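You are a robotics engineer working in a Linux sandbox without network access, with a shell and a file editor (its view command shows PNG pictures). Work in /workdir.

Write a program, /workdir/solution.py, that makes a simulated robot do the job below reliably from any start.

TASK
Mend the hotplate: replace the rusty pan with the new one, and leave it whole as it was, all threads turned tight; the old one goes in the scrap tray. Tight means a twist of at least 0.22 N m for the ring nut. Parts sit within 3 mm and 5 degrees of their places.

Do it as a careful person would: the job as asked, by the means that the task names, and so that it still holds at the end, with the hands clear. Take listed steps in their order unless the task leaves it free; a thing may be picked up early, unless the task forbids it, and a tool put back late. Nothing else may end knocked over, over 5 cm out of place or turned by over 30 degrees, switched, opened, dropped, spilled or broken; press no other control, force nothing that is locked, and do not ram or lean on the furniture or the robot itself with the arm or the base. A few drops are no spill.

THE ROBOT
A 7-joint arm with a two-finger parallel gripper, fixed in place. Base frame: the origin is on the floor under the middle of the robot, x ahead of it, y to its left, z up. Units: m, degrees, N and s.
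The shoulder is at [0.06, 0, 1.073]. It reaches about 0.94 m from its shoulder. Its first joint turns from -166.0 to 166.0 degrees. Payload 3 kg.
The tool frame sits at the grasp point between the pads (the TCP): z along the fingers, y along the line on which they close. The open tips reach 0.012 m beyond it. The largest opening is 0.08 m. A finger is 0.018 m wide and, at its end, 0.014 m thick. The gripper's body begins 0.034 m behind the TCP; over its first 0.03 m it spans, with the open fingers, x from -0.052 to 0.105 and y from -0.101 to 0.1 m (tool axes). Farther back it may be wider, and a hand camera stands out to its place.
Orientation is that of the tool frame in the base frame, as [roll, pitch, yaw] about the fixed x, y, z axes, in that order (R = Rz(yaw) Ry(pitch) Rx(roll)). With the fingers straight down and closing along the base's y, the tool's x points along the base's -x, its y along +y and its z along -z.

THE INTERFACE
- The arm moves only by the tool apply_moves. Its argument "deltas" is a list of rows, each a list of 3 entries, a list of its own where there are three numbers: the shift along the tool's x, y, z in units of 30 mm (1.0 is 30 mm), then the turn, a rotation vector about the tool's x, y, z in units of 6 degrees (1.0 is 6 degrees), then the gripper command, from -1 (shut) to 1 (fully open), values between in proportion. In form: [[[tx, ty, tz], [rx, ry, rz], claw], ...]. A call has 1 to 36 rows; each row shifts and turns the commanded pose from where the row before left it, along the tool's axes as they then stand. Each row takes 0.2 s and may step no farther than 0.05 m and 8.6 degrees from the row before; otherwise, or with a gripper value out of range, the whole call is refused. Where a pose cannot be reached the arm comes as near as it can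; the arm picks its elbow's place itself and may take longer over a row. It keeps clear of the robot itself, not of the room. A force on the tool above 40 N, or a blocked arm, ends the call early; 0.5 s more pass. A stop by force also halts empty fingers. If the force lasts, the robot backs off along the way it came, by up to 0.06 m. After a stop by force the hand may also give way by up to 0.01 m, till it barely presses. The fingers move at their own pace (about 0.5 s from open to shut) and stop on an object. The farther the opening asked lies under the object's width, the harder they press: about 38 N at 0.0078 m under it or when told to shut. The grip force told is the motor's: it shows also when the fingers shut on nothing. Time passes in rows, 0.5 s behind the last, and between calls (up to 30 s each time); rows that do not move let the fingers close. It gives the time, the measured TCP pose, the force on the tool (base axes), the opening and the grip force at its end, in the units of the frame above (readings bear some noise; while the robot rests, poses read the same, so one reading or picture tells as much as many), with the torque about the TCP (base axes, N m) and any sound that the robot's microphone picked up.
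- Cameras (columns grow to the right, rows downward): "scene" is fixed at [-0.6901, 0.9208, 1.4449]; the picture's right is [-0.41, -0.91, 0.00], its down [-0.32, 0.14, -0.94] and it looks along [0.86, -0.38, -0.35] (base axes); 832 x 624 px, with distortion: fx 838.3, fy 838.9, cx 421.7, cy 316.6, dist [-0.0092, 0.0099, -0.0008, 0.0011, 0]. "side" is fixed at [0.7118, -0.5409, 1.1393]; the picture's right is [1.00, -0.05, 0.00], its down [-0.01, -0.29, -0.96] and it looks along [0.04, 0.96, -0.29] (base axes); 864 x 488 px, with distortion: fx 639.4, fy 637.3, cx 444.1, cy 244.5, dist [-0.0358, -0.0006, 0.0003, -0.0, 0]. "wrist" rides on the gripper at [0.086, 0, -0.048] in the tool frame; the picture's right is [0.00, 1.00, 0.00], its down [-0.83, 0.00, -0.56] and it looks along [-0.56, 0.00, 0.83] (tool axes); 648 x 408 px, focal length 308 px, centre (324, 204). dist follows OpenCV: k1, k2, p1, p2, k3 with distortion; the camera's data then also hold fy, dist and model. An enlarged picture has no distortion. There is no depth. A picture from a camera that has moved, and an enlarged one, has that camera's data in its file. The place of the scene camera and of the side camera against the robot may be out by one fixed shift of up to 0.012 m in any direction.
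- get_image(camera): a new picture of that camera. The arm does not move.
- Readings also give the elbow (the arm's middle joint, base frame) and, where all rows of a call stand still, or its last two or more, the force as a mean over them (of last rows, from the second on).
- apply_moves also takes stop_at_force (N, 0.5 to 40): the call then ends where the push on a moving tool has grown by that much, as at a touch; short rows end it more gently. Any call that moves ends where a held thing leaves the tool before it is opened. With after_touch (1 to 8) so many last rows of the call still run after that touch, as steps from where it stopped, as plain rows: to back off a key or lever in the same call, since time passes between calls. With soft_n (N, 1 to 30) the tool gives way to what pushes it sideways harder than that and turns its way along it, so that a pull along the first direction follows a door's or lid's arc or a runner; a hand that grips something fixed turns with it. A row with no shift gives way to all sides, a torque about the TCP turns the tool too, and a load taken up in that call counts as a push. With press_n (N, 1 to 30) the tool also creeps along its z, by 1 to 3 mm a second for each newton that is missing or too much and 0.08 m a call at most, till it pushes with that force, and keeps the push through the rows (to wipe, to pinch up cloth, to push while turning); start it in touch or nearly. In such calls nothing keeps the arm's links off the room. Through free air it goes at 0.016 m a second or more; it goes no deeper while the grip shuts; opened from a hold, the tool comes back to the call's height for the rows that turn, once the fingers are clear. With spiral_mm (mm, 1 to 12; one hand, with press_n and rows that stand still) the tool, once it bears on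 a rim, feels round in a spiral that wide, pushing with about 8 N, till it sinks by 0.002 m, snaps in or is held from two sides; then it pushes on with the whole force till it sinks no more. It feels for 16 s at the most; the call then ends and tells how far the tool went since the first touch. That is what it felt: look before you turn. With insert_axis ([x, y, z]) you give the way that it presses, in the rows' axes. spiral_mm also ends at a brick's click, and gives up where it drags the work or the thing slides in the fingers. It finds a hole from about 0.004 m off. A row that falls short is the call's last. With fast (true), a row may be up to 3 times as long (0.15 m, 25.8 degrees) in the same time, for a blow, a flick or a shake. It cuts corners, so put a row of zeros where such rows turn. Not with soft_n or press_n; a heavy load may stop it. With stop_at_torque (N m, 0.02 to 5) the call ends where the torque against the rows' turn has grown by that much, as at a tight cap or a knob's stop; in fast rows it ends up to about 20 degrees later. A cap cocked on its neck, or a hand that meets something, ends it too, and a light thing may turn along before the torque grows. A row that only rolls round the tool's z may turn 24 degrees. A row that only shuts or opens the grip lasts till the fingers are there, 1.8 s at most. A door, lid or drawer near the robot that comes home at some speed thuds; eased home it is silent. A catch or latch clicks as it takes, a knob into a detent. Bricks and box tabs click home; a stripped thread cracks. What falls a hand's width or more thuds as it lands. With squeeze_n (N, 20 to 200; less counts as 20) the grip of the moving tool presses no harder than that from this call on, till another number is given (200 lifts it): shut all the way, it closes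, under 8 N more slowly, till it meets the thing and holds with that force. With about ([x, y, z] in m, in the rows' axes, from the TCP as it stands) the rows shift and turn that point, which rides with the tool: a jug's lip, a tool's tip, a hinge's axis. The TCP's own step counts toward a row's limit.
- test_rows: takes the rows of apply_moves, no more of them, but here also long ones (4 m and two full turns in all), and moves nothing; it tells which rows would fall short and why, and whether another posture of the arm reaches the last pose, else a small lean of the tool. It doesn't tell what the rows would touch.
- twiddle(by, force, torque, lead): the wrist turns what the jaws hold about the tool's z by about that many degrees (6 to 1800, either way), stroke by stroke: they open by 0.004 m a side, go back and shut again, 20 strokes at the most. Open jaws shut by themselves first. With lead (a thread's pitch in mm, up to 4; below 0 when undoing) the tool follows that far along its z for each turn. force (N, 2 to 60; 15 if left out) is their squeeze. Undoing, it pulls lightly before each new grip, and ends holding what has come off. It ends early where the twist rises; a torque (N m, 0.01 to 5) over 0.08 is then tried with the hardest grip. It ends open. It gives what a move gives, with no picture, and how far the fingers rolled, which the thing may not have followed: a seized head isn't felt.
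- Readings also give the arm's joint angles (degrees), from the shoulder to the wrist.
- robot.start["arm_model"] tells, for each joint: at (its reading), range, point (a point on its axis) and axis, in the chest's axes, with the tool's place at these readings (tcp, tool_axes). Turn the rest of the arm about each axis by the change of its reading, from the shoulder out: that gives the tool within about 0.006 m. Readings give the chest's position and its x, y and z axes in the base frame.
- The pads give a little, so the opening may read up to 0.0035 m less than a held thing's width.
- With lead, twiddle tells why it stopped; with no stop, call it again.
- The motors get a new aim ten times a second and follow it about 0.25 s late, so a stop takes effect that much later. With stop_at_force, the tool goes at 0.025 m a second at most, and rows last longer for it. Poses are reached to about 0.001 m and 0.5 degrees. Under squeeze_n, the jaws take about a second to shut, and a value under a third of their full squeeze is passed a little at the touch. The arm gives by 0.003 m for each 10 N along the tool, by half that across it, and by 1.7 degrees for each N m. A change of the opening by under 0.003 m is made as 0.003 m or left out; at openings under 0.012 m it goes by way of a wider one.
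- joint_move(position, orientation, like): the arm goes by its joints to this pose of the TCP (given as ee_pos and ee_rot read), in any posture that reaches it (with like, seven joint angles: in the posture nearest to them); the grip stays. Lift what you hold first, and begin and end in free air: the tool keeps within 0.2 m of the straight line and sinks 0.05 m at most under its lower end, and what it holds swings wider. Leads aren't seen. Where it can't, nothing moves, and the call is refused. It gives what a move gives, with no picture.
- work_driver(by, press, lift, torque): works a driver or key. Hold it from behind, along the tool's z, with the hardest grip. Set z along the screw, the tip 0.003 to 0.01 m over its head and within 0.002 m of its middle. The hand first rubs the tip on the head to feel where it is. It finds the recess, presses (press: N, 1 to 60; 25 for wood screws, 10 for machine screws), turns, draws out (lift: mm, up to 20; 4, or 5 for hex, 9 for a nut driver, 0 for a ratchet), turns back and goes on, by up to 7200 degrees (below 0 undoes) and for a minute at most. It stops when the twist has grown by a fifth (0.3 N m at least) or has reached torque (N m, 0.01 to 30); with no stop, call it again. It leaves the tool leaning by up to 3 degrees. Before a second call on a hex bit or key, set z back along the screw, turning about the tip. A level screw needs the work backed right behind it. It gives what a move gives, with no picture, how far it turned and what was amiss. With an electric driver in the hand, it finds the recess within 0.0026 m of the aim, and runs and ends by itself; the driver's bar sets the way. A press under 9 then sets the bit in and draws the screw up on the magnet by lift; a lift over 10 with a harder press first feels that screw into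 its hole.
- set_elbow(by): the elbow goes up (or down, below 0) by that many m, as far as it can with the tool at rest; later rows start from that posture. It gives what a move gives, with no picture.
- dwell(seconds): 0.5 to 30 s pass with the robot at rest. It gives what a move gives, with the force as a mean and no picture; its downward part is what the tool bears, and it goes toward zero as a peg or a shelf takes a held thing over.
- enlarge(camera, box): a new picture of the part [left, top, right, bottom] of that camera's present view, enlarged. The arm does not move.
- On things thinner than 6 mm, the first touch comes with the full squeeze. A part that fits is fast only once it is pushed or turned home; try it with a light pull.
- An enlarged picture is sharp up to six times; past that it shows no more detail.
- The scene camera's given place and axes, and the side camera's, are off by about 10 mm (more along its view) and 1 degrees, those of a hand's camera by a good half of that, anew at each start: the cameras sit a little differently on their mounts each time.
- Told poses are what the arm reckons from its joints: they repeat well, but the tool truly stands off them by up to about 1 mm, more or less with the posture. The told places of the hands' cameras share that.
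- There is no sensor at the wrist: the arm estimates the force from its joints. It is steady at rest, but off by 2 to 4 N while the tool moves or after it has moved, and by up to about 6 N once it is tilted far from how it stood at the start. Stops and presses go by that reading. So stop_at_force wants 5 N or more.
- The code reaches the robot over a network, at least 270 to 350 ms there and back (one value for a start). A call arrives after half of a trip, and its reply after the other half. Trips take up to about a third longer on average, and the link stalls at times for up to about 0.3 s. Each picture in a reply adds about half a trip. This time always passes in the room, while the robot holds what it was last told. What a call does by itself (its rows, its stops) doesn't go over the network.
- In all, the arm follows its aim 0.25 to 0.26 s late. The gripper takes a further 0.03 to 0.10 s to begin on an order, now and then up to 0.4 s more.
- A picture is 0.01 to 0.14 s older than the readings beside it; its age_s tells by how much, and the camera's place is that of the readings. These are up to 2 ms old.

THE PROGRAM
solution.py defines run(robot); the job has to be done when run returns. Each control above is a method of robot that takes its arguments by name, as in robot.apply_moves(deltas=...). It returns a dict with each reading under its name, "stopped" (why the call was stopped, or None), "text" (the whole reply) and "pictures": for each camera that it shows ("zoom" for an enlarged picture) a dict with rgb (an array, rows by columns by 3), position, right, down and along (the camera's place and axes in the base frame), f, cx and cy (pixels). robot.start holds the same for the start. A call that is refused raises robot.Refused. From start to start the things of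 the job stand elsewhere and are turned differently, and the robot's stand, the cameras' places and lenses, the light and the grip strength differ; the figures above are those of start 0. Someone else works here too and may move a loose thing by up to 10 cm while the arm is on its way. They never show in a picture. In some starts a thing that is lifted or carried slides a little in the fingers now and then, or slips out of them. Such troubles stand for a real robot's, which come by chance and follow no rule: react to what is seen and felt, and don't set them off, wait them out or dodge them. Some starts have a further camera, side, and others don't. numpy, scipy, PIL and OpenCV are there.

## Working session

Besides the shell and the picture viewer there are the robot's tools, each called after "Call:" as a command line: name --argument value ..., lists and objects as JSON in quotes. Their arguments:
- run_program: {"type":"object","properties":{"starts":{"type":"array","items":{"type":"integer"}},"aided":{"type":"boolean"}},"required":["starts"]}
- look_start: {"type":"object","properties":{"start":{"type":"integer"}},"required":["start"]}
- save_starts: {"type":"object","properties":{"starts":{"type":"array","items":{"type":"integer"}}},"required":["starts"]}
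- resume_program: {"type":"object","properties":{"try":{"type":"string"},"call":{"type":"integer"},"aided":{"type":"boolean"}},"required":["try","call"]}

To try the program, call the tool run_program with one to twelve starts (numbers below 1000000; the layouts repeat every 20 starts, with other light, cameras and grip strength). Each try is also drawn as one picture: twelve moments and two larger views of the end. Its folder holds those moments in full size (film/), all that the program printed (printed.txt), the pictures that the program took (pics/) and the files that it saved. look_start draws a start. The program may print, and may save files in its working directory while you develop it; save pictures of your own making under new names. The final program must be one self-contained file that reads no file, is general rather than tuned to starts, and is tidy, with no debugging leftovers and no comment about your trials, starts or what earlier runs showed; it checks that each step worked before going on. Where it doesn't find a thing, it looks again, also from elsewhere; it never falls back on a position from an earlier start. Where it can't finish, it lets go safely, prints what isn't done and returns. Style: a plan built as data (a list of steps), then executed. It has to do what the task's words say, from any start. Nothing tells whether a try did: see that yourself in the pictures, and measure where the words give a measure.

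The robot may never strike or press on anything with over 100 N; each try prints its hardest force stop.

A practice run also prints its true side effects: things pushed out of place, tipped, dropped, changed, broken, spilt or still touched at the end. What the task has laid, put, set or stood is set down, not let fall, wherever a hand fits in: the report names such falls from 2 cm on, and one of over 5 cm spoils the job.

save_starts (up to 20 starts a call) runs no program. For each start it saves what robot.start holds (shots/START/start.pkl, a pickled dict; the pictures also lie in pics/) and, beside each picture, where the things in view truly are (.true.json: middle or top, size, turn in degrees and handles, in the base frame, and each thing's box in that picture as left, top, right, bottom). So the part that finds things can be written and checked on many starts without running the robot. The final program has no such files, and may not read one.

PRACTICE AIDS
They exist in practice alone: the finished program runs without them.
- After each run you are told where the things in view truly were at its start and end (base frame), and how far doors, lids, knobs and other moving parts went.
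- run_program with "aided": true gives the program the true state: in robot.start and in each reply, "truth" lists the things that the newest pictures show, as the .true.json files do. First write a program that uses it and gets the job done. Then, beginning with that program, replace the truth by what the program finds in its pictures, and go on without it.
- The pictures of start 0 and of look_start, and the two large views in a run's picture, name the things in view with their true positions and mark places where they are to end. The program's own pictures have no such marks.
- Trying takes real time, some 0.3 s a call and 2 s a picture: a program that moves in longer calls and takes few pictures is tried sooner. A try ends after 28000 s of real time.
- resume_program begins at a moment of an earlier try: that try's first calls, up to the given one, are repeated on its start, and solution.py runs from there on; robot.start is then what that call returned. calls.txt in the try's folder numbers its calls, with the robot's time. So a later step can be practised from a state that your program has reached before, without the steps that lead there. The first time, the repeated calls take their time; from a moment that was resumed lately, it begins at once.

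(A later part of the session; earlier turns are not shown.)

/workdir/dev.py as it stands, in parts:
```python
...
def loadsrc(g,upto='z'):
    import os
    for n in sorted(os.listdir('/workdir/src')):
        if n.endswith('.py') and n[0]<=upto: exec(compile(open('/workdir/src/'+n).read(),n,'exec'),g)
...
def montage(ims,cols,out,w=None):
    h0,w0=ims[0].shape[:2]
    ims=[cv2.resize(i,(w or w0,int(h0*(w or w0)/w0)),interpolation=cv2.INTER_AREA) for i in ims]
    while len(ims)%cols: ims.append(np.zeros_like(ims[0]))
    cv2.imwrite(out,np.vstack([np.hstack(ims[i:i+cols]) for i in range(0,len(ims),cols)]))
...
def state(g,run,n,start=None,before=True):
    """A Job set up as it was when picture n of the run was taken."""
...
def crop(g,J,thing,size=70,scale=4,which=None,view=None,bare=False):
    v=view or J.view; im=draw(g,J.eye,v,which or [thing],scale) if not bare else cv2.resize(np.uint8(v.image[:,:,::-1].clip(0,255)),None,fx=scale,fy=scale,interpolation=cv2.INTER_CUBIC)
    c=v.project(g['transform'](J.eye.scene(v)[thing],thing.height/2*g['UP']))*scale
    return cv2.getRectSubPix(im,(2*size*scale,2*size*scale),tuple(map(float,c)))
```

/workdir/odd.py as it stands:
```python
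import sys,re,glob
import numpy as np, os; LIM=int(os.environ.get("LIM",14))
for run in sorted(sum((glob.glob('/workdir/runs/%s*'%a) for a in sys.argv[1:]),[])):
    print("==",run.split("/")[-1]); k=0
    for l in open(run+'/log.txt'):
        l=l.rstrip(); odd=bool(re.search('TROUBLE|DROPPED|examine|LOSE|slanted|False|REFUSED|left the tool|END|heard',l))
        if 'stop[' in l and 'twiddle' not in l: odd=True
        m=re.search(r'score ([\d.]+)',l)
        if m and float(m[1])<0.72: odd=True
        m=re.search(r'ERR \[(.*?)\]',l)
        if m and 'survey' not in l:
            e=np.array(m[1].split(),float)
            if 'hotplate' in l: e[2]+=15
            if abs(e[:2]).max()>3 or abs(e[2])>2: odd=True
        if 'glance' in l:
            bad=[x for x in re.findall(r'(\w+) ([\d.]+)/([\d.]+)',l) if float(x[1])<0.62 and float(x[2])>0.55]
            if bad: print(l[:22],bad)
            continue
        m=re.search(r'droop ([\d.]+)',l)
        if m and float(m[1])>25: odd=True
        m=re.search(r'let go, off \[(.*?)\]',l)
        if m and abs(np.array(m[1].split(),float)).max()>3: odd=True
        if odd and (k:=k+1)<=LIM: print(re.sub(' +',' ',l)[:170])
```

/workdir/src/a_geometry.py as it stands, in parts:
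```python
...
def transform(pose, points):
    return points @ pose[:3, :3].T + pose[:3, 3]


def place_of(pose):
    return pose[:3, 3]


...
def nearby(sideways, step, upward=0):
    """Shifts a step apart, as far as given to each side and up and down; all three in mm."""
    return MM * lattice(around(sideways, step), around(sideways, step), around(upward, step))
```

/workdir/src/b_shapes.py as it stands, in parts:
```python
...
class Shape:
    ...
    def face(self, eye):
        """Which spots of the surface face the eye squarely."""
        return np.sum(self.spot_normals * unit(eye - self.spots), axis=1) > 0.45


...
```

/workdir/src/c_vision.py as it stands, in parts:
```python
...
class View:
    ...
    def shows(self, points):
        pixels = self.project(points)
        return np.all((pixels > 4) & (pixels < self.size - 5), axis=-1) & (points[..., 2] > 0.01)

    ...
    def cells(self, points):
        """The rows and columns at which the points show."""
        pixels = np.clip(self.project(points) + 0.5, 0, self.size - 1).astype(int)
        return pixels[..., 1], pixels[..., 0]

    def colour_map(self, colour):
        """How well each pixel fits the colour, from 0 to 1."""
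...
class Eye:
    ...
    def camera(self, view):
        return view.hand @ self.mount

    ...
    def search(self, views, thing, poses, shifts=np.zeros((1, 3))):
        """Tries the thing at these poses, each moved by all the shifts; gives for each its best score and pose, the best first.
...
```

Call:
run_program --starts '[100,101,102,103,104,105,107,109,110,111,114,115]' --aided true

```text
start 100: the program ran to its end; ended at 1032 s after 451 calls; force stops 0; side effects: none; picture: runs/033_start100/film.png
truly, at the start (base frame, m): hotplate middle [0.669, 0.31, 0.793], turned -49.0 degrees; new pan middle [0.817, 0.158, 0.756], turned -93.0 degrees; flame crown middle [0.67, 0.311, 0.839], turned -49.0 degrees; burner cap middle [0.67, 0.311, 0.85], turned -49.0 degrees; pot grate middle [0.67, 0.311, 0.844], turned -49.0 degrees; ring nut middle [0.67, 0.311, 0.821], turned -49.0 degrees; rusty pan middle [0.67, 0.311, 0.819], turned -49.0 degrees; scrap tray top [0.562, 0.498, 0.751], turned -48.0 degrees; scrap tray middle [0.562, 0.498, 0.759], turned -48.0 degrees
truly, at the end (base frame, m): hotplate middle [0.668, 0.31, 0.793], turned -49.0 degrees; new pan middle [0.669, 0.312, 0.819], turned 170.0 degrees; flame crown middle [0.668, 0.312, 0.839], turned -49.0 degrees; burner cap middle [0.668, 0.312, 0.85], turned -49.0 degrees; pot grate middle [0.669, 0.312, 0.844], turned -49.0 degrees; ring nut middle [0.669, 0.311, 0.821], turned -24.0 degrees; rusty pan middle [0.562, 0.498, 0.76], turned -83.0 degrees; scrap tray top [0.562, 0.498, 0.751], turned -48.0 degrees
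Trouble: the new pan is not where it should be.
Trouble: the pot grate did not come up with the fingers.
The hotplate is mended.

start 101: the program ran to its end; ended at 1214 s after 486 calls; force stops 0; side effects: none; picture: runs/033_start101/film.png
truly, at the start (base frame, m): hotplate middle [0.536, 0.332, 0.793], turned -45.0 degrees; new pan middle [0.604, 0.136, 0.756], turned 141.0 degrees; flame crown middle [0.537, 0.332, 0.839], turned -45.0 degrees; burner cap middle [0.537, 0.332, 0.85], turned -45.0 degrees; pot grate middle [0.537, 0.332, 0.844], turned -45.0 degrees; ring nut middle [0.537, 0.332, 0.821], turned -45.0 degrees; rusty pan middle [0.537, 0.332, 0.819], turned -45.0 degrees; scrap tray top [0.352, 0.464, 0.751], turned -45.0 degrees; scrap tray middle [0.352, 0.464, 0.759], turned -45.0 degrees; maple pastry board middle [0.514, 0.315, 0.741], turned -45.0 degrees
truly, at the end (base frame, m): hotplate middle [0.535, 0.326, 0.793], turned -45.0 degrees; new pan middle [0.536, 0.327, 0.819], turned -148.0 degrees; flame crown middle [0.535, 0.327, 0.839], turned -39.0 degrees; burner cap middle [0.536, 0.327, 0.85], turned -44.0 degrees; pot grate middle [0.537, 0.327, 0.844], turned -45.0 degrees; ring nut middle [0.536, 0.327, 0.821], turned -52.0 degrees; rusty pan middle [0.352, 0.465, 0.76], turned -2.0 degrees; scrap tray top [0.352, 0.464, 0.751], turned -45.0 degrees
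Trouble: the arm was stopped on its way.
Trouble: the pot grate did not come up with the fingers.
The hotplate is mended.

start 102: the program ran to its end; ended at 879 s after 378 calls; force stops 0; side effects: none; picture: runs/033_start102/film.png
truly, at the start (base frame, m): hotplate middle [0.569, 0.302, 0.793], turned -43.0 degrees; new pan middle [0.706, 0.136, 0.756], turned -43.0 degrees; flame crown middle [0.57, 0.303, 0.839], turned -43.0 degrees; burner cap middle [0.57, 0.303, 0.85], turned -43.0 degrees; pot grate middle [0.57, 0.303, 0.844], turned -43.0 degrees; ring nut middle [0.57, 0.303, 0.821], turned -43.0 degrees; rusty pan middle [0.57, 0.303, 0.819], turned -43.0 degrees; scrap tray top [0.427, 0.464, 0.751], turned -46.0 degrees; scrap tray middle [0.427, 0.464, 0.759], turned -46.0 degrees; maple pastry board middle [0.587, 0.313, 0.741], turned -46.0 degrees
truly, at the end (base frame, m): hotplate middle [0.569, 0.302, 0.793], turned -43.0 degrees; new pan middle [0.569, 0.302, 0.819], turned 6.0 degrees; flame crown middle [0.569, 0.303, 0.839], turned -43.0 degrees; burner cap middle [0.569, 0.303, 0.85], turned -36.0 degrees; pot grate middle [0.57, 0.302, 0.844], turned -43.0 degrees; ring nut middle [0.569, 0.302, 0.821], turned -50.0 degrees; rusty pan middle [0.428, 0.465, 0.76], turned 10.0 degrees; scrap tray top [0.427, 0.464, 0.751], turned -46.0 degrees
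Trouble: the arm was stopped on its way.
The hotplate is mended.

start 103: the program ran to its end; ended at 920 s after 396 calls; force stops 0; side effects: none; picture: runs/033_start103/film.png
truly, at the start (base frame, m): hotplate middle [0.503, 0.362, 0.793], turned -52.0 degrees; new pan middle [0.675, 0.257, 0.756], turned -44.0 degrees; flame crown middle [0.504, 0.362, 0.839], turned -52.0 degrees; burner cap middle [0.504, 0.362, 0.85], turned -52.0 degrees; pot grate middle [0.504, 0.362, 0.844], turned -52.0 degrees; ring nut middle [0.504, 0.362, 0.821], turned -52.0 degrees; rusty pan middle [0.504, 0.362, 0.819], turned -52.0 degrees; scrap tray top [0.374, 0.542, 0.751], turned -44.0 degrees
truly, at the end (base frame, m): hotplate middle [0.503, 0.361, 0.793], turned -51.0 degrees; new pan middle [0.505, 0.361, 0.819], turned -22.0 degrees; flame crown middle [0.504, 0.362, 0.839], turned -51.0 degrees; burner cap middle [0.504, 0.362, 0.85], turned -52.0 degrees; pot grate middle [0.504, 0.362, 0.844], turned -51.0 degrees; ring nut middle [0.504, 0.361, 0.821], turned 158.0 degrees; rusty pan middle [0.374, 0.544, 0.76], turned -85.0 degrees; scrap tray top [0.374, 0.543, 0.751], turned -44.0 degrees
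The hotplate is mended.

start 104: the program ran to its end; ended at 949 s after 393 calls; force stops 0; side effects: none; picture: runs/033_start104/film.png
truly, at the start (base frame, m): hotplate middle [0.631, 0.349, 0.793], turned -43.0 degrees; new pan middle [0.814, 0.232, 0.756], turned -39.0 degrees; flame crown middle [0.632, 0.349, 0.839], turned -43.0 degrees; burner cap middle [0.632, 0.349, 0.85], turned -43.0 degrees; pot grate middle [0.632, 0.349, 0.844], turned -43.0 degrees; ring nut middle [0.632, 0.349, 0.821], turned -43.0 degrees; rusty pan middle [0.632, 0.349, 0.819], turned -43.0 degrees; scrap tray top [0.439, 0.454, 0.751], turned -44.0 degrees
truly, at the end (base frame, m): hotplate middle [0.631, 0.349, 0.793], turned -43.0 degrees; new pan middle [0.632, 0.349, 0.819], turned 9.0 degrees; flame crown middle [0.633, 0.349, 0.839], turned -44.0 degrees; burner cap middle [0.632, 0.349, 0.85], turned -42.0 degrees; pot grate middle [0.633, 0.349, 0.844], turned -43.0 degrees; ring nut middle [0.632, 0.349, 0.821], turned -33.0 degrees; rusty pan middle [0.439, 0.455, 0.76], turned -74.0 degrees; scrap tray top [0.439, 0.454, 0.751], turned -44.0 degrees
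Trouble: the flame crown is not where it should be.
The hotplate is mended.

start 105: the program ran to its end; ended at 856 s after 375 calls; force stops 0; side effects: none; picture: runs/033_start105/film.png
truly, at the start (base frame, m): hotplate middle [0.656, 0.342, 0.793], turned -48.0 degrees; new pan middle [0.77, 0.177, 0.756], turned 130.0 degrees; flame crown middle [0.657, 0.343, 0.839], turned -48.0 degrees; burner cap middle [0.657, 0.343, 0.85], turned -48.0 degrees; pot grate middle [0.657, 0.343, 0.844], turned -48.0 degrees; ring nut middle [0.657, 0.343, 0.821], turned -48.0 degrees; rusty pan middle [0.657, 0.343, 0.819], turned -48.0 degrees; scrap tray top [0.528, 0.527, 0.751], turned -47.0 degrees
truly, at the end (base frame, m): hotplate middle [0.654, 0.343, 0.793], turned -48.0 degrees; new pan middle [0.656, 0.343, 0.819], turned 40.0 degrees; flame crown middle [0.654, 0.343, 0.839], turned -52.0 degrees; burner cap middle [0.653, 0.343, 0.85], turned -41.0 degrees; pot grate middle [0.655, 0.344, 0.844], turned -48.0 degrees; ring nut middle [0.655, 0.343, 0.821], turned -25.0 degrees; rusty pan middle [0.528, 0.527, 0.76], turned -2.0 degrees; scrap tray top [0.528, 0.527, 0.751], turned -47.0 degrees
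The hotplate is mended.

start 107: the program ran to its end; ended at 1009 s after 454 calls; force stops 0; side effects: none; picture: runs/033_start107/film.png
truly, at the start (base frame, m): hotplate middle [0.608, 0.281, 0.793], turned -46.0 degrees; new pan middle [0.74, 0.157, 0.756], turned -46.0 degrees; flame crown middle [0.608, 0.282, 0.839], turned -46.0 degrees; burner cap middle [0.608, 0.282, 0.85], turned -46.0 degrees; pot grate middle [0.608, 0.282, 0.844], turned -46.0 degrees; ring nut middle [0.608, 0.282, 0.821], turned -46.0 degrees; rusty pan middle [0.608, 0.282, 0.819], turned -46.0 degrees; scrap tray top [0.447, 0.451, 0.751], turned -46.0 degrees; scrap tray middle [0.447, 0.451, 0.759], turned -46.0 degrees
truly, at the end (base frame, m): hotplate middle [0.606, 0.281, 0.793], turned -46.0 degrees; new pan middle [0.607, 0.282, 0.819], turned -26.0 degrees; flame crown middle [0.608, 0.281, 0.839], turned -47.0 degrees; burner cap middle [0.608, 0.281, 0.85], turned -45.0 degrees; pot grate middle [0.607, 0.282, 0.844], turned -46.0 degrees; ring nut middle [0.607, 0.282, 0.821], turned -3.0 degrees; rusty pan middle [0.446, 0.45, 0.76], turned 12.0 degrees; scrap tray top [0.447, 0.451, 0.751], turned -46.0 degrees
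Trouble: the ring nut did not come up with the fingers.
Trouble: the flame crown did not come up with the fingers.
Trouble: the arm was stopped on its way.
The hotplate is mended.

start 109: the program ran to its end; ended at 949 s after 410 calls; force stops 0; side effects: none; picture: runs/033_start109/film.png
truly, at the start (base frame, m): hotplate middle [0.619, 0.46, 0.793], turned -40.0 degrees; new pan middle [0.783, 0.357, 0.756], turned -45.0 degrees; flame crown middle [0.619, 0.461, 0.839], turned -40.0 degrees; burner cap middle [0.619, 0.461, 0.85], turned -40.0 degrees; pot grate middle [0.619, 0.461, 0.844], turned -40.0 degrees; ring nut middle [0.619, 0.461, 0.821], turned -40.0 degrees; rusty pan middle [0.619, 0.461, 0.819], turned -40.0 degrees
truly, at the end (base frame, m): hotplate middle [0.618, 0.46, 0.793], turned -39.0 degrees; new pan middle [0.618, 0.461, 0.819], turned 3.0 degrees; flame crown middle [0.618, 0.461, 0.839], turned -40.0 degrees; burner cap middle [0.618, 0.461, 0.85], turned -39.0 degrees; pot grate middle [0.619, 0.46, 0.844], turned -40.0 degrees; ring nut middle [0.618, 0.461, 0.821], turned 5.0 degrees; rusty pan middle [0.482, 0.645, 0.76], turned -10.0 degrees; scrap tray top [0.484, 0.645, 0.751], turned -45.0 degrees
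Trouble: the ring nut did not come up with the fingers.
The hotplate is mended.

start 110: the program ran to its end; ended at 850 s after 373 calls; force stops 0; side effects: none; picture: runs/033_start110/film.png
truly, at the start (base frame, m): hotplate middle [0.627, 0.375, 0.793], turned -39.0 degrees; new pan middle [0.792, 0.269, 0.756], turned -44.0 degrees; flame crown middle [0.627, 0.376, 0.839], turned -39.0 degrees; burner cap middle [0.627, 0.376, 0.85], turned -39.0 degrees; pot grate middle [0.627, 0.376, 0.844], turned -39.0 degrees; ring nut middle [0.627, 0.376, 0.821], turned -39.0 degrees; rusty pan middle [0.627, 0.376, 0.819], turned -39.0 degrees; scrap tray top [0.491, 0.554, 0.751], turned -44.0 degrees; maple pastry board middle [0.656, 0.408, 0.741], turned -44.0 degrees
truly, at the end (base frame, m): hotplate middle [0.625, 0.375, 0.793], turned -39.0 degrees; new pan middle [0.625, 0.376, 0.819], turned -10.0 degrees; flame crown middle [0.626, 0.375, 0.839], turned -40.0 degrees; burner cap middle [0.626, 0.375, 0.85], turned -39.0 degrees; pot grate middle [0.625, 0.376, 0.844], turned -39.0 degrees; ring nut middle [0.626, 0.375, 0.821], turned 1.0 degrees; rusty pan middle [0.49, 0.555, 0.76], turned 3.0 degrees; scrap tray top [0.49, 0.555, 0.751], turned -44.0 degrees
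The hotplate is mended.

start 111: the program ran to its end; ended at 870 s after 378 calls; force stops 0; side effects: none; picture: runs/033_start111/film.png
truly, at the start (base frame, m): hotplate middle [0.535, 0.393, 0.793], turned -49.0 degrees; new pan middle [0.673, 0.226, 0.756], turned 108.0 degrees; flame crown middle [0.536, 0.394, 0.839], turned -49.0 degrees; burner cap middle [0.536, 0.394, 0.85], turned -49.0 degrees; pot grate middle [0.536, 0.394, 0.844], turned -49.0 degrees; ring nut middle [0.536, 0.394, 0.821], turned -49.0 degrees; rusty pan middle [0.536, 0.394, 0.819], turned -49.0 degrees; scrap tray top [0.417, 0.573, 0.751], turned -48.0 degrees
truly, at the end (base frame, m): hotplate middle [0.535, 0.393, 0.793], turned -49.0 degrees; new pan middle [0.536, 0.394, 0.819], turned 168.0 degrees; flame crown middle [0.536, 0.394, 0.839], turned -49.0 degrees; burner cap middle [0.536, 0.394, 0.85], turned -49.0 degrees; pot grate middle [0.536, 0.394, 0.844], turned -49.0 degrees; ring nut middle [0.536, 0.393, 0.821], turned -22.0 degrees; rusty pan middle [0.417, 0.573, 0.76], turned -5.0 degrees; scrap tray top [0.417, 0.573, 0.751], turned -48.0 degrees
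The hotplate is mended.

start 114: the program ran to its end; ended at 880 s after 382 calls; force stops 0; side effects: none; picture: runs/033_start114/film.png
truly, at the start (base frame, m): hotplate middle [0.73, 0.377, 0.793], turned -52.0 degrees; new pan middle [0.862, 0.22, 0.756], turned 58.0 degrees; flame crown middle [0.731, 0.378, 0.839], turned -52.0 degrees; burner cap middle [0.731, 0.378, 0.85], turned -52.0 degrees; pot grate middle [0.731, 0.378, 0.844], turned -52.0 degrees; ring nut middle [0.731, 0.378, 0.821], turned -52.0 degrees; rusty pan middle [0.731, 0.378, 0.819], turned -52.0 degrees; scrap tray top [0.551, 0.498, 0.751], turned -47.0 degrees
truly, at the end (base frame, m): hotplate middle [0.729, 0.377, 0.793], turned -52.0 degrees; new pan middle [0.729, 0.378, 0.819], turned 101.0 degrees; flame crown middle [0.73, 0.378, 0.839], turned -52.0 degrees; burner cap middle [0.73, 0.378, 0.85], turned -53.0 degrees; pot grate middle [0.73, 0.378, 0.844], turned -52.0 degrees; ring nut middle [0.73, 0.378, 0.821], turned 150.0 degrees; rusty pan middle [0.55, 0.498, 0.76], turned -1.0 degrees; scrap tray top [0.551, 0.498, 0.751], turned -47.0 degrees
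Trouble: the burner cap did not come up with the fingers.
The hotplate is mended.

start 115: the program ran to its end; ended at 1102 s after 449 calls; force stops 0; side effects: none; picture: runs/033_start115/film.png
truly, at the start (base frame, m): hotplate middle [0.585, 0.411, 0.793], turned -44.0 degrees; new pan middle [0.68, 0.24, 0.756], turned -44.0 degrees; flame crown middle [0.585, 0.412, 0.839], turned -44.0 degrees; burner cap middle [0.585, 0.412, 0.85], turned -44.0 degrees; pot grate middle [0.585, 0.412, 0.844], turned -44.0 degrees; ring nut middle [0.585, 0.412, 0.821], turned -44.0 degrees; rusty pan middle [0.585, 0.412, 0.819], turned -44.0 degrees; scrap tray top [0.376, 0.523, 0.751], turned -44.0 degrees; scrap tray middle [0.376, 0.523, 0.759], turned -44.0 degrees
truly, at the end (base frame, m): hotplate middle [0.585, 0.41, 0.793], turned -44.0 degrees; new pan middle [0.586, 0.412, 0.819], turned -27.0 degrees; flame crown middle [0.585, 0.411, 0.839], turned -44.0 degrees; burner cap middle [0.585, 0.411, 0.85], turned -45.0 degrees; pot grate middle [0.585, 0.411, 0.844], turned -45.0 degrees; ring nut middle [0.586, 0.411, 0.821], turned 160.0 degrees; rusty pan middle [0.375, 0.524, 0.76], turned -3.0 degrees; scrap tray top [0.376, 0.523, 0.751], turned -44.0 degrees
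Trouble: the ring nut does not go down into its place.
Trouble: the burner cap did not come up with the fingers.
The hotplate is mended.
```

```bash
cd /workdir; LIM=9 python odd.py 033 | grep -v -E 'examine (scrap tray|new pan) True flat 0\.[89].* cpu [0-9]$' | cut -c1-150
```

```text
== 033_start100
 112.9 slanted 0.51 at [681.6 229.9 778.4] tilt 148.1 ERR [-135.4 71.9 22.4]
 112.9 v15 examine new pan False flat 0.29 at [681.6 229.9 778.4] tilt 148.1 ERR [-135.4 71.9 22.4] cpu 3
 128.1 slanted 0.76 at [623.9 362.5 784.4] tilt 59.4 ERR [-193.1 204.5 28.4]
 128.1 v17 examine new pan True flat 0.28 at [623.9 362.5 784.4] tilt 59.4 ERR [-193.1 204.5 28.4] cpu 3
 537.2 slanted 0.27 at [630. 364.4 790. ] tilt 60.5 ERR [-186. 206.4 34. ]
 537.2 v41 LOSE new pan
 537.2 TROUBLE in follow the new pan is not where it should be
== 033_start101
 122.6 slanted 0.50 at [584.9 298.8 850.7] tilt 49.0 ERR [-19.1 162.8 94.7]
 122.6 v15 examine new pan False flat 0.18 at [584.9 298.8 850.7] tilt 49.0 ERR [-19.1 162.8 94.7] cpu 4
 152.1 slanted 0.38 at [563.7 293.2 826.6] tilt 159.6 ERR [-40.3 157.2 70.6]
 152.1 v17 examine new pan False flat 0.12 at [563.7 293.2 826.6] tilt 159.6 ERR [-40.3 157.2 70.6] cpu 3
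 180.1 slanted 0.62 at [460.6 331.1 808.2] tilt 171.3 ERR [-143.4 195.1 52.2]
 180.1 v20 examine new pan False flat 0.29 at [460.6 331.1 808.2] tilt 171.3 ERR [-143.4 195.1 52.2] cpu 4
 195.7 slanted 0.59 at [506.2 286.6 794.2] tilt 46.3 ERR [-97.8 150.6 38.2]
 195.7 v22 examine new pan False flat 0.26 at [506.2 286.6 794.2] tilt 46.3 ERR [-97.8 150.6 38.2] cpu 4
 931.9   v74 glance tr [('pan', '0.55', '0.87')]
== 033_start102
 160.0   v20 glance tr [('grate', '0.53', '1.00')]
 181.8 stop[85] apply_moves stopped in row 4: the held thing left the tool; the [-0.4 1.8 -0.1] gap 0.0
 181.8 heard thud
 181.8 TROUBLE in line_up the arm was stopped on its way
 183.1 v21 LOSE burner cap
 205.1 v24 examine burner cap True flat 0.97 at [795. 208.3 754.6] tilt 0.0 ERR [-0. -0.7 -0.4] cpu 0
 211.0   v25 glance tr [('grate', '0.58', '1.00')]
 255.4   v29 glance tr [('grate', '0.58', '1.00')]
 612.9   v48 glance tr [('grate', '0.59', '1.00')]
 879.0 END cpu 54 pictures 63
== 033_start103
 920.2 END cpu 59 pictures 65
== 033_start104
 783.1 slanted 0.29 at [626. 120.2 765.1] tilt 9.8 ERR [ 19. -17.8 8.1]
 783.1 v50 LOSE flame crown
 783.1 TROUBLE in follow the flame crown is not where it should be
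 808.5 v53 examine flame crown True flat 0.87 at [606.3 138.8 757.7] tilt 0.0 ERR [-0.7 0.8 0.7] cpu 1
 948.7 END cpu 58 pictures 66
== 033_start105
 856.3 END cpu 56 pictures 63
== 033_start107
 570.4 stop[265] apply_moves stopped in row 2: the held thing left the tool; the [0. 0. 0.] gap 0.0
 570.4 let go, off [ 123.9 -184.1 -34.3]
 574.7 v43 LOSE ring nut
 574.7 TROUBLE in take the ring nut did not come up with the fingers
 595.8 v46 examine ring nut True flat 0.95 at [765.4 43.6 755.9] tilt 0.0 ERR [0.4 0.6 0.9] cpu 1
 625.9 v49 held ring nut True score 0.96 shown 0.98 at [609.5 283.3 881.4] tilt 0.4 ERR [ 0.5 0.3 -2.6] changed [ 2.3 0. -2.9] 0.4
 793.1 let go, off [ 217.7 -198.6 -69.9]
== 033_start109
 603.4 stop[276] apply_moves stopped in row 2: the held thing left the tool; the [-2.2 0. -2.1] gap 0.0
 603.4 let go, off [-251.4 150.8 -36.5]
 607.9 v47 LOSE ring nut
 607.9 TROUBLE in take the ring nut did not come up with the fingers
 630.7 v50 examine ring nut True flat 0.93 at [406.7 564.3 754.6] tilt 0.0 ERR [ 0.7 0.3 -0.4] cpu 0
 948.9 END cpu 63 pictures 70
== 033_start110
 850.1 END cpu 51 pictures 61
== 033_start111
 869.4 END cpu 58 pictures 63
== 033_start114
 739.1   v52 glance tr [('grate', '0.60', '0.89')]
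 753.4 let go, off [ 5.3 -211.8 -75.1]
 757.8 v53 LOSE burner cap
 757.8 TROUBLE in take the burner cap did not come up with the fingers
 779.2 v56 examine burner cap True flat 0.98 at [787. 84.8 755.4] tilt 0.0 ERR [0. 1.8 0.4] cpu 0
 880.1 END cpu 55 pictures 65
== 033_start115
 114.9 slanted 0.44 at [587.7 491.5 810.2] tilt 175.3 ERR [-92.3 251.5 54.2]
 114.9 v15 examine new pan False flat 0.20 at [587.7 491.5 810.2] tilt 175.3 ERR [-92.3 251.5 54.2] cpu 3
 134.4 slanted 0.45 at [503.9 427.7 822.5] tilt 163.9 ERR [-176.1 187.7 66.5]
 134.4 v17 examine new pan False flat 0.20 at [503.9 427.7 822.5] tilt 163.9 ERR [-176.1 187.7 66.5] cpu 4
 169.2 slanted 0.48 at [511.7 424.6 810. ] tilt 172.0 ERR [-168.3 184.6 54. ]
 169.2 v20 examine new pan False flat 0.25 at [511.7 424.6 810. ] tilt 172.0 ERR [-168.3 184.6 54. ] cpu 4
 184.2 slanted 0.56 at [585.5 485.8 851.1] tilt 51.2 ERR [-94.5 245.8 95.1]
 184.2 v22 examine new pan False flat 0.19 at [585.5 485.8 851.1] tilt 51.2 ERR [-94.5 245.8 95.1] cpu 3
 381.8   v41 glance tr [('grate', '0.56', '0.64')]
 424.6   v45 glance tr [('grate', '0.60', '0.62')]
 606.5   v49 glance tr [('grate', '0.59', '0.62')]
 672.2   v55 glance tr [('grate', '0.61', '0.64')]
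 917.3   v68 glance tr [('grate', '0.52', '0.65')]
 958.4   v72 glance tr [('grate', '0.51', '0.64')]
1007.2   v77 glance tr [('grate', '0.59', '0.64')]
1051.5   v81 glance tr [('grate', '0.60', '0.63')]
```

```bash
cd /workdir; export OMP_NUM_THREADS=1 OPENBLAS_NUM_THREADS=1; cat > t15.py <<'E'
from dev import *
loadsrc(globals())
ims=[]
for run,n,a in (('033_start102',20,'grate'),('033_start115',72,'grate'),('033_start101',74,'new_pan'),('033_start114',52,'grate')):
    J,d,N=state(globals(),'runs/'+run,n); t=getattr(J.bench,a); v=J.view
    at=inv(J.eye.camera(v))@t.pose; sp=transform(at,t.shape.spots[t.shape.face(place_of(inv(at)))][:40]); sp=sp[v.shows(sp)]
    s,p=J.eye.search([v],t,[t.pose],nearby(6,1.5))[0]; t.pose=p
    at=inv(J.eye.camera(v))@t.pose; sp=transform(at,t.shape.spots[t.shape.face(place_of(inv(at)))][:40]); sp=sp[v.shows(sp)]
    print(run,'%.2f'%s,'colour %.2f'%v.colour_map(t.colour)[v.cells(sp)].mean(), np.median(v.image[v.cells(sp)],axis=0))
    ims.append(crop(globals(),J,t,75,2,bare=True))
montage(ims,4,'/tmp/a.png')
E
python t15.py; grep -B3 -A6 'does not go down' runs/033_start115/log.txt | sed 's/  */ /g' | cut -c1-150;  grep -E 'TROUBLE|examine|heard' runs/033_start101/log.txt | tail -8| sed 's/  */ /g' | cut -c1-150
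```

```text
033_start102 0.54 colour 0.32 [17.049927  12.546418   6.2259064]
033_start115 0.56 colour 0.37 [45.417236 34.903137 30.778719]
033_start101 0.55 colour 0.85 [253.83723 253.79356 253.0824 ]
033_start114 0.68 colour 0.43 [25.087315 17.331326 15.590956]
 739.0 v61 held ring nut True score 0.89 shown 0.93 at [588.6 412.8 882.3] tilt 0.4 ERR [ 1.6 0.8 -0.7] changed [1.8 0.2 0. ] 0.4
 739.0 v61 follow hotplate score 0.85 shown 0.77 at [586. 411.7 778.7] tilt 0.0 ERR [ 1. 0.7 -14.3]
 739.0 lined up tilt 0 roll -7 droop 0.0
 746.7 TROUBLE in put the ring nut does not go down into its place
 754.2 v62 glance tray 0.98/1.00 hotplate 0.90/0.98 grate 0.66/0.65 cap 0.97/1.00 crown 0.96/1.00 pan 0.87/1.00 pan 0.88/0.92
 754.2 STEP[318] fit ring nut
 761.3 v63 held ring nut True score 0.89 shown 0.93 at [583.9 412. 883.6] tilt 0.8 ERR [ 0.9 -0. -0.4] changed [-0.9 -0. 0.3] 0.7
 761.3 v63 follow hotplate score 0.86 shown 0.77 at [585.6 411.4 779. ] tilt 0.0 ERR [ 0.6 0.4 -14. ]
 761.3 lined up tilt 0 roll -7 droop 0.0
 768.0 let go, off [ 0.5 0.6 -0.9]
 180.1 v20 examine new pan False flat 0.29 at [460.6 331.1 808.2] tilt 171.3 ERR [-143.4 195.1 52.2] cpu 4
 195.7 v22 examine new pan False flat 0.26 at [506.2 286.6 794.2] tilt 46.3 ERR [-97.8 150.6 38.2] cpu 4
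 225.7 v25 examine new pan False flat 0.28 at [524. 210.3 856.8] tilt 149.4 ERR [-80. 74.3 100.8] cpu 4
 241.2 v27 examine new pan True flat 0.74 at [605.3 133.8 757.8] tilt 0.0 ERR [ 1.3 -2.2 1.8] cpu 3
 267.5 TROUBLE in line_up the arm was stopped on its way
 290.3 v32 examine pot grate True flat 0.76 at [558.5 299. 853.5] tilt 8.3 ERR [-0.5 -2. 0.5] cpu 28
 342.9 TROUBLE in take the pot grate did not come up with the fingers
 364.9 v37 examine pot grate True flat 0.61 at [541.6 299.6 854.4] tilt 8.5 ERR [-1.4 -1.4 1.4] cpu 22
```

View /tmp/a.png

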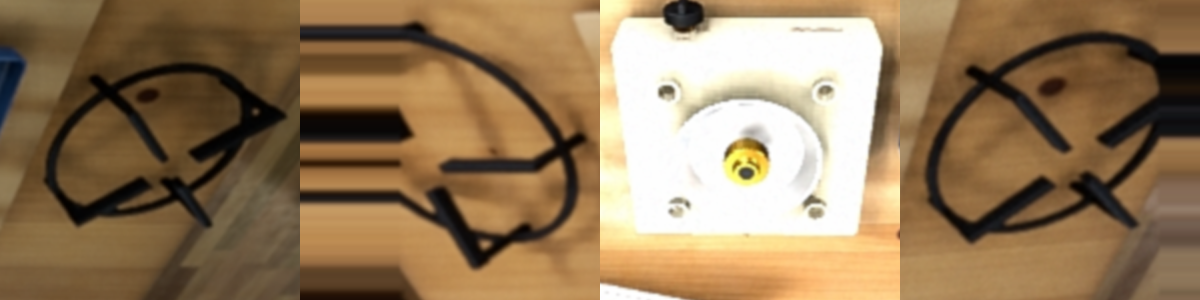

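Call:
save_starts --starts '[200,201,202,203,204,205,206,207,208,209,210,211,212,213,214,215,216,217,218,219]'

```text
shots/200: start.pkl, pics/000_scene.true.json, pics/000_wrist.true.json, pics/000_side.true.json
shots/201: start.pkl, pics/000_scene.true.json, pics/000_wrist.true.json, pics/000_side.true.json
shots/202: start.pkl, pics/000_scene.true.json, pics/000_wrist.true.json, pics/000_side.true.json
shots/203: start.pkl, pics/000_scene.true.json, pics/000_wrist.true.json, pics/000_side.true.json
shots/204: start.pkl, pics/000_scene.true.json, pics/000_wrist.true.json, pics/000_side.true.json
shots/205: start.pkl, pics/000_scene.true.json, pics/000_wrist.true.json, pics/000_side.true.json
shots/206: start.pkl, pics/000_scene.true.json, pics/000_wrist.true.json, pics/000_side.true.json
shots/207: start.pkl, pics/000_scene.true.json, pics/000_wrist.true.json, pics/000_side.true.json
shots/208: start.pkl, pics/000_scene.true.json, pics/000_wrist.true.json, pics/000_side.true.json
shots/209: start.pkl, pics/000_scene.true.json, pics/000_wrist.true.json, pics/000_side.true.json
shots/210: start.pkl, pics/000_scene.true.json, pics/000_wrist.true.json, pics/000_side.true.json
shots/211: start.pkl, pics/000_scene.true.json, pics/000_wrist.true.json, pics/000_side.true.json
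shots/212: start.pkl, pics/000_scene.true.json, pics/000_wrist.true.json, pics/000_side.true.json
shots/213: start.pkl, pics/000_scene.true.json, pics/000_wrist.true.json, pics/000_side.true.json
shots/214: start.pkl, pics/000_scene.true.json, pics/000_wrist.true.json, pics/000_side.true.json
shots/215: start.pkl, pics/000_scene.true.json, pics/000_wrist.true.json, pics/000_side.true.json
shots/216: start.pkl, pics/000_scene.true.json, pics/000_wrist.true.json, pics/000_side.true.json
shots/217: start.pkl, pics/000_scene.true.json, pics/000_wrist.true.json, pics/000_side.true.json
shots/218: start.pkl, pics/000_scene.true.json, pics/000_wrist.true.json, pics/000_side.true.json
shots/219: start.pkl, pics/000_scene.true.json, pics/000_wrist.true.json, pics/000_side.true.json
```

Call:
save_starts --starts '[220,221,222,223,224,225,226,227,228,229,230,231,232,233,234,235,236,237,238,239]'

```text
shots/220: start.pkl, pics/000_scene.true.json, pics/000_wrist.true.json, pics/000_side.true.json
shots/221: start.pkl, pics/000_scene.true.json, pics/000_wrist.true.json, pics/000_side.true.json
shots/222: start.pkl, pics/000_scene.true.json, pics/000_wrist.true.json, pics/000_side.true.json
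shots/223: start.pkl, pics/000_scene.true.json, pics/000_wrist.true.json, pics/000_side.true.json
shots/224: start.pkl, pics/000_scene.true.json, pics/000_wrist.true.json, pics/000_side.true.json
shots/225: start.pkl, pics/000_scene.true.json, pics/000_wrist.true.json, pics/000_side.true.json
shots/226: start.pkl, pics/000_scene.true.json, pics/000_wrist.true.json, pics/000_side.true.json
shots/227: start.pkl, pics/000_scene.true.json, pics/000_wrist.true.json, pics/000_side.true.json
shots/228: start.pkl, pics/000_scene.true.json, pics/000_wrist.true.json, pics/000_side.true.json
shots/229: start.pkl, pics/000_scene.true.json, pics/000_wrist.true.json, pics/000_side.true.json
shots/230: start.pkl, pics/000_scene.true.json, pics/000_wrist.true.json, pics/000_side.true.json
shots/231: start.pkl, pics/000_scene.true.json, pics/000_wrist.true.json, pics/000_side.true.json
shots/232: start.pkl, pics/000_scene.true.json, pics/000_wrist.true.json, pics/000_side.true.json
shots/233: start.pkl, pics/000_scene.true.json, pics/000_wrist.true.json, pics/000_side.true.json
shots/234: start.pkl, pics/000_scene.true.json, pics/000_wrist.true.json, pics/000_side.true.json
shots/235: start.pkl, pics/000_scene.true.json, pics/000_wrist.true.json, pics/000_side.true.json
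shots/236: start.pkl, pics/000_scene.true.json, pics/000_wrist.true.json, pics/000_side.true.json
shots/237: start.pkl, pics/000_scene.true.json, pics/000_wrist.true.json, pics/000_side.true.json
shots/238: start.pkl, pics/000_scene.true.json, pics/000_wrist.true.json, pics/000_side.true.json
shots/239: start.pkl, pics/000_scene.true.json, pics/000_wrist.true.json, pics/000_side.true.json
```

Call:
save_starts --starts '[240,241,242,243,244,245,246,247,248,249,250,251,252,253,254,255,256,257,258,259]'

```text
shots/240: start.pkl, pics/000_scene.true.json, pics/000_wrist.true.json, pics/000_side.true.json
shots/241: start.pkl, pics/000_scene.true.json, pics/000_wrist.true.json, pics/000_side.true.json
shots/242: start.pkl, pics/000_scene.true.json, pics/000_wrist.true.json, pics/000_side.true.json
shots/243: start.pkl, pics/000_scene.true.json, pics/000_wrist.true.json, pics/000_side.true.json
shots/244: start.pkl, pics/000_scene.true.json, pics/000_wrist.true.json, pics/000_side.true.json
shots/245: start.pkl, pics/000_scene.true.json, pics/000_wrist.true.json, pics/000_side.true.json
shots/246: start.pkl, pics/000_scene.true.json, pics/000_wrist.true.json, pics/000_side.true.json
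shots/247: start.pkl, pics/000_scene.true.json, pics/000_wrist.true.json, pics/000_side.true.json
shots/248: start.pkl, pics/000_scene.true.json, pics/000_wrist.true.json, pics/000_side.true.json
shots/249: start.pkl, pics/000_scene.true.json, pics/000_wrist.true.json, pics/000_side.true.json
shots/250: start.pkl, pics/000_scene.true.json, pics/000_wrist.true.json, pics/000_side.true.json
shots/251: start.pkl, pics/000_scene.true.json, pics/000_wrist.true.json, pics/000_side.true.json
shots/252: start.pkl, pics/000_scene.true.json, pics/000_wrist.true.json, pics/000_side.true.json
shots/253: start.pkl, pics/000_scene.true.json, pics/000_wrist.true.json, pics/000_side.true.json
shots/254: start.pkl, pics/000_scene.true.json, pics/000_wrist.true.json, pics/000_side.true.json
shots/255: start.pkl, pics/000_scene.true.json, pics/000_wrist.true.json, pics/000_side.true.json
shots/256: start.pkl, pics/000_scene.true.json, pics/000_wrist.true.json, pics/000_side.true.json
shots/257: start.pkl, pics/000_scene.true.json, pics/000_wrist.true.json, pics/000_side.true.json
shots/258: start.pkl, pics/000_scene.true.json, pics/000_wrist.true.json, pics/000_side.true.json
shots/259: start.pkl, pics/000_scene.true.json, pics/000_wrist.true.json, pics/000_side.true.json
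```

Call:
save_starts --starts '[260,261,262,263,264,265,266,267,268,269,270,271,272,273,274,275,276,277,278,101]'

```text
shots/260: start.pkl, pics/000_scene.true.json, pics/000_wrist.true.json, pics/000_side.true.json
shots/261: start.pkl, pics/000_scene.true.json, pics/000_wrist.true.json, pics/000_side.true.json
shots/262: start.pkl, pics/000_scene.true.json, pics/000_wrist.true.json, pics/000_side.true.json
shots/263: start.pkl, pics/000_scene.true.json, pics/000_wrist.true.json, pics/000_side.true.json
shots/264: start.pkl, pics/000_scene.true.json, pics/000_wrist.true.json, pics/000_side.true.json
shots/265: start.pkl, pics/000_scene.true.json, pics/000_wrist.true.json, pics/000_side.true.json
shots/266: start.pkl, pics/000_scene.true.json, pics/000_wrist.true.json, pics/000_side.true.json
shots/267: start.pkl, pics/000_scene.true.json, pics/000_wrist.true.json, pics/000_side.true.json
shots/268: start.pkl, pics/000_scene.true.json, pics/000_wrist.true.json, pics/000_side.true.json
shots/269: start.pkl, pics/000_scene.true.json, pics/000_wrist.true.json, pics/000_side.true.json
shots/270: start.pkl, pics/000_scene.true.json, pics/000_wrist.true.json, pics/000_side.true.json
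shots/271: start.pkl, pics/000_scene.true.json, pics/000_wrist.true.json, pics/000_side.true.json
shots/272: start.pkl, pics/000_scene.true.json, pics/000_wrist.true.json, pics/000_side.true.json
shots/273: start.pkl, pics/000_scene.true.json, pics/000_wrist.true.json, pics/000_side.true.json
shots/274: start.pkl, pics/000_scene.true.json, pics/000_wrist.true.json, pics/000_side.true.json
shots/275: start.pkl, pics/000_scene.true.json, pics/000_wrist.true.json, pics/000_side.true.json
shots/276: start.pkl, pics/000_scene.true.json, pics/000_wrist.true.json, pics/000_side.true.json
shots/277: start.pkl, pics/000_scene.true.json, pics/000_wrist.true.json, pics/000_side.true.json
shots/278: start.pkl, pics/000_scene.true.json, pics/000_wrist.true.json, pics/000_side.true.json
shots/101: start.pkl, pics/000_scene.true.json, pics/000_wrist.true.json, pics/000_side.true.json
```

```bash
cd /workdir; cat > t16.py <<'E'
from dev import *
import os
R=[]
for s in sorted(int(x) for x in os.listdir('shots')):
    im=cv2.imread('shots/%d/pics/000_wrist.png'%s).astype(np.float32); g=im.mean(2)
    sat=(im.min(2)>245).mean(); med=np.median(g)
    hf=g-cv2.GaussianBlur(g,(0,0),1.0); noise=np.median(abs(hf))
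    g1=cv2.GaussianBlur(g,(0,0),0.7); g3=cv2.GaussianBlur(g,(0,0),2.0)
    gr=lambda x:np.hypot(*np.gradient(x)); m=gr(g3)>np.percentile(gr(g3),99)
    sharp=np.percentile(gr(g1)[m]/gr(g3)[m],90)
    p=im.reshape(-1,3).mean(0)
    R.append((s,sat*100,med,noise,sharp,np.log(p[2]/p[1]),np.log(p[0]/p[1])))
R=np.array(R); np.set_printoptions(precision=2,suppress=True,linewidth=200)
for k,name in enumerate('sat med noise sharp r/g b/g'.split(),1):
    o=np.argsort(R[:,k]); print(name,'low',[(int(R[i,0]),round(R[i,k],2)) for i in o[:5]],'\n    high',[(int(R[i,0]),round(R[i,k],2)) for i in o[-7:]],'median %.2f'%np.median(R[:,k]))
pick=[]
for k,sg in ((1,-1),(1,-1),(1,-1),(2,1),(2,1),(3,-1),(4,1),(5,1),(5,-1),(6,1),(6,-1),(2,-1)):
    pick.append(next(int(R[i,0]) for i in np.argsort(sg*R[:,k]) if int(R[i,0]) not in pick))
print(pick)
ims=[cv2.putText(cv2.imread('shots/%d/pics/000_wrist.png'%s),str(s),(10,40),0,1.3,(0,0,255),3) for s in pick]
montage(ims,4,'/tmp/a.png',400)
E
python t16.py | sed 's/np.float64//g'
```

```text
sat low [(0, (0.0)), (2, (0.0)), (19, (0.0)), (16, (0.0)), (204, (0.0))] 
    high [(4, (1.31)), (250, (1.89)), (7, (2.03)), (17, (2.04)), (225, (2.82)), (101, (4.32)), (240, (4.44))] median 0.02
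med low [(217, (69.33)), (227, (70.0)), (249, (71.67)), (254, (76.67)), (265, (76.67))] 
    high [(210, (132.67)), (235, (134.0)), (15, (134.67)), (240, (135.0)), (267, (137.67)), (101, (152.67)), (202, (156.33))] median 98.50
noise low [(270, (0.64)), (232, (0.64)), (16, (0.68)), (249, (0.72)), (6, (0.76))] 
    high [(248, (1.59)), (240, (1.61)), (241, (1.62)), (101, (1.62)), (225, (1.73)), (218, (1.81)), (261, (2.0))] median 1.14
sharp low [(19, (1.77)), (226, (1.8)), (202, (1.83)), (13, (1.87)), (273, (1.87))] 
    high [(10, (2.69)), (215, (2.7)), (221, (2.72)), (218, (2.72)), (225, (2.76)), (263, (2.78)), (234, (2.87))] median 2.33
r/g low [(233, (0.09)), (264, (0.14)), (253, (0.14)), (267, (0.14)), (236, (0.14))] 
    high [(2, (0.27)), (251, (0.28)), (262, (0.28)), (254, (0.28)), (209, (0.29)), (229, (0.3)), (258, (0.32))] median 0.20
b/g low [(10, (-0.4)), (218, (-0.39)), (262, (-0.38)), (251, (-0.36)), (258, (-0.36))] 
    high [(267, (-0.2)), (264, (-0.2)), (236, (-0.2)), (240, (-0.2)), (238, (-0.19)), (233, (-0.17)), (276, (-0.06))] median -0.27
[240, 101, 225, 217, 227, 261, 19, 233, 258, 10, 276, 202]
```

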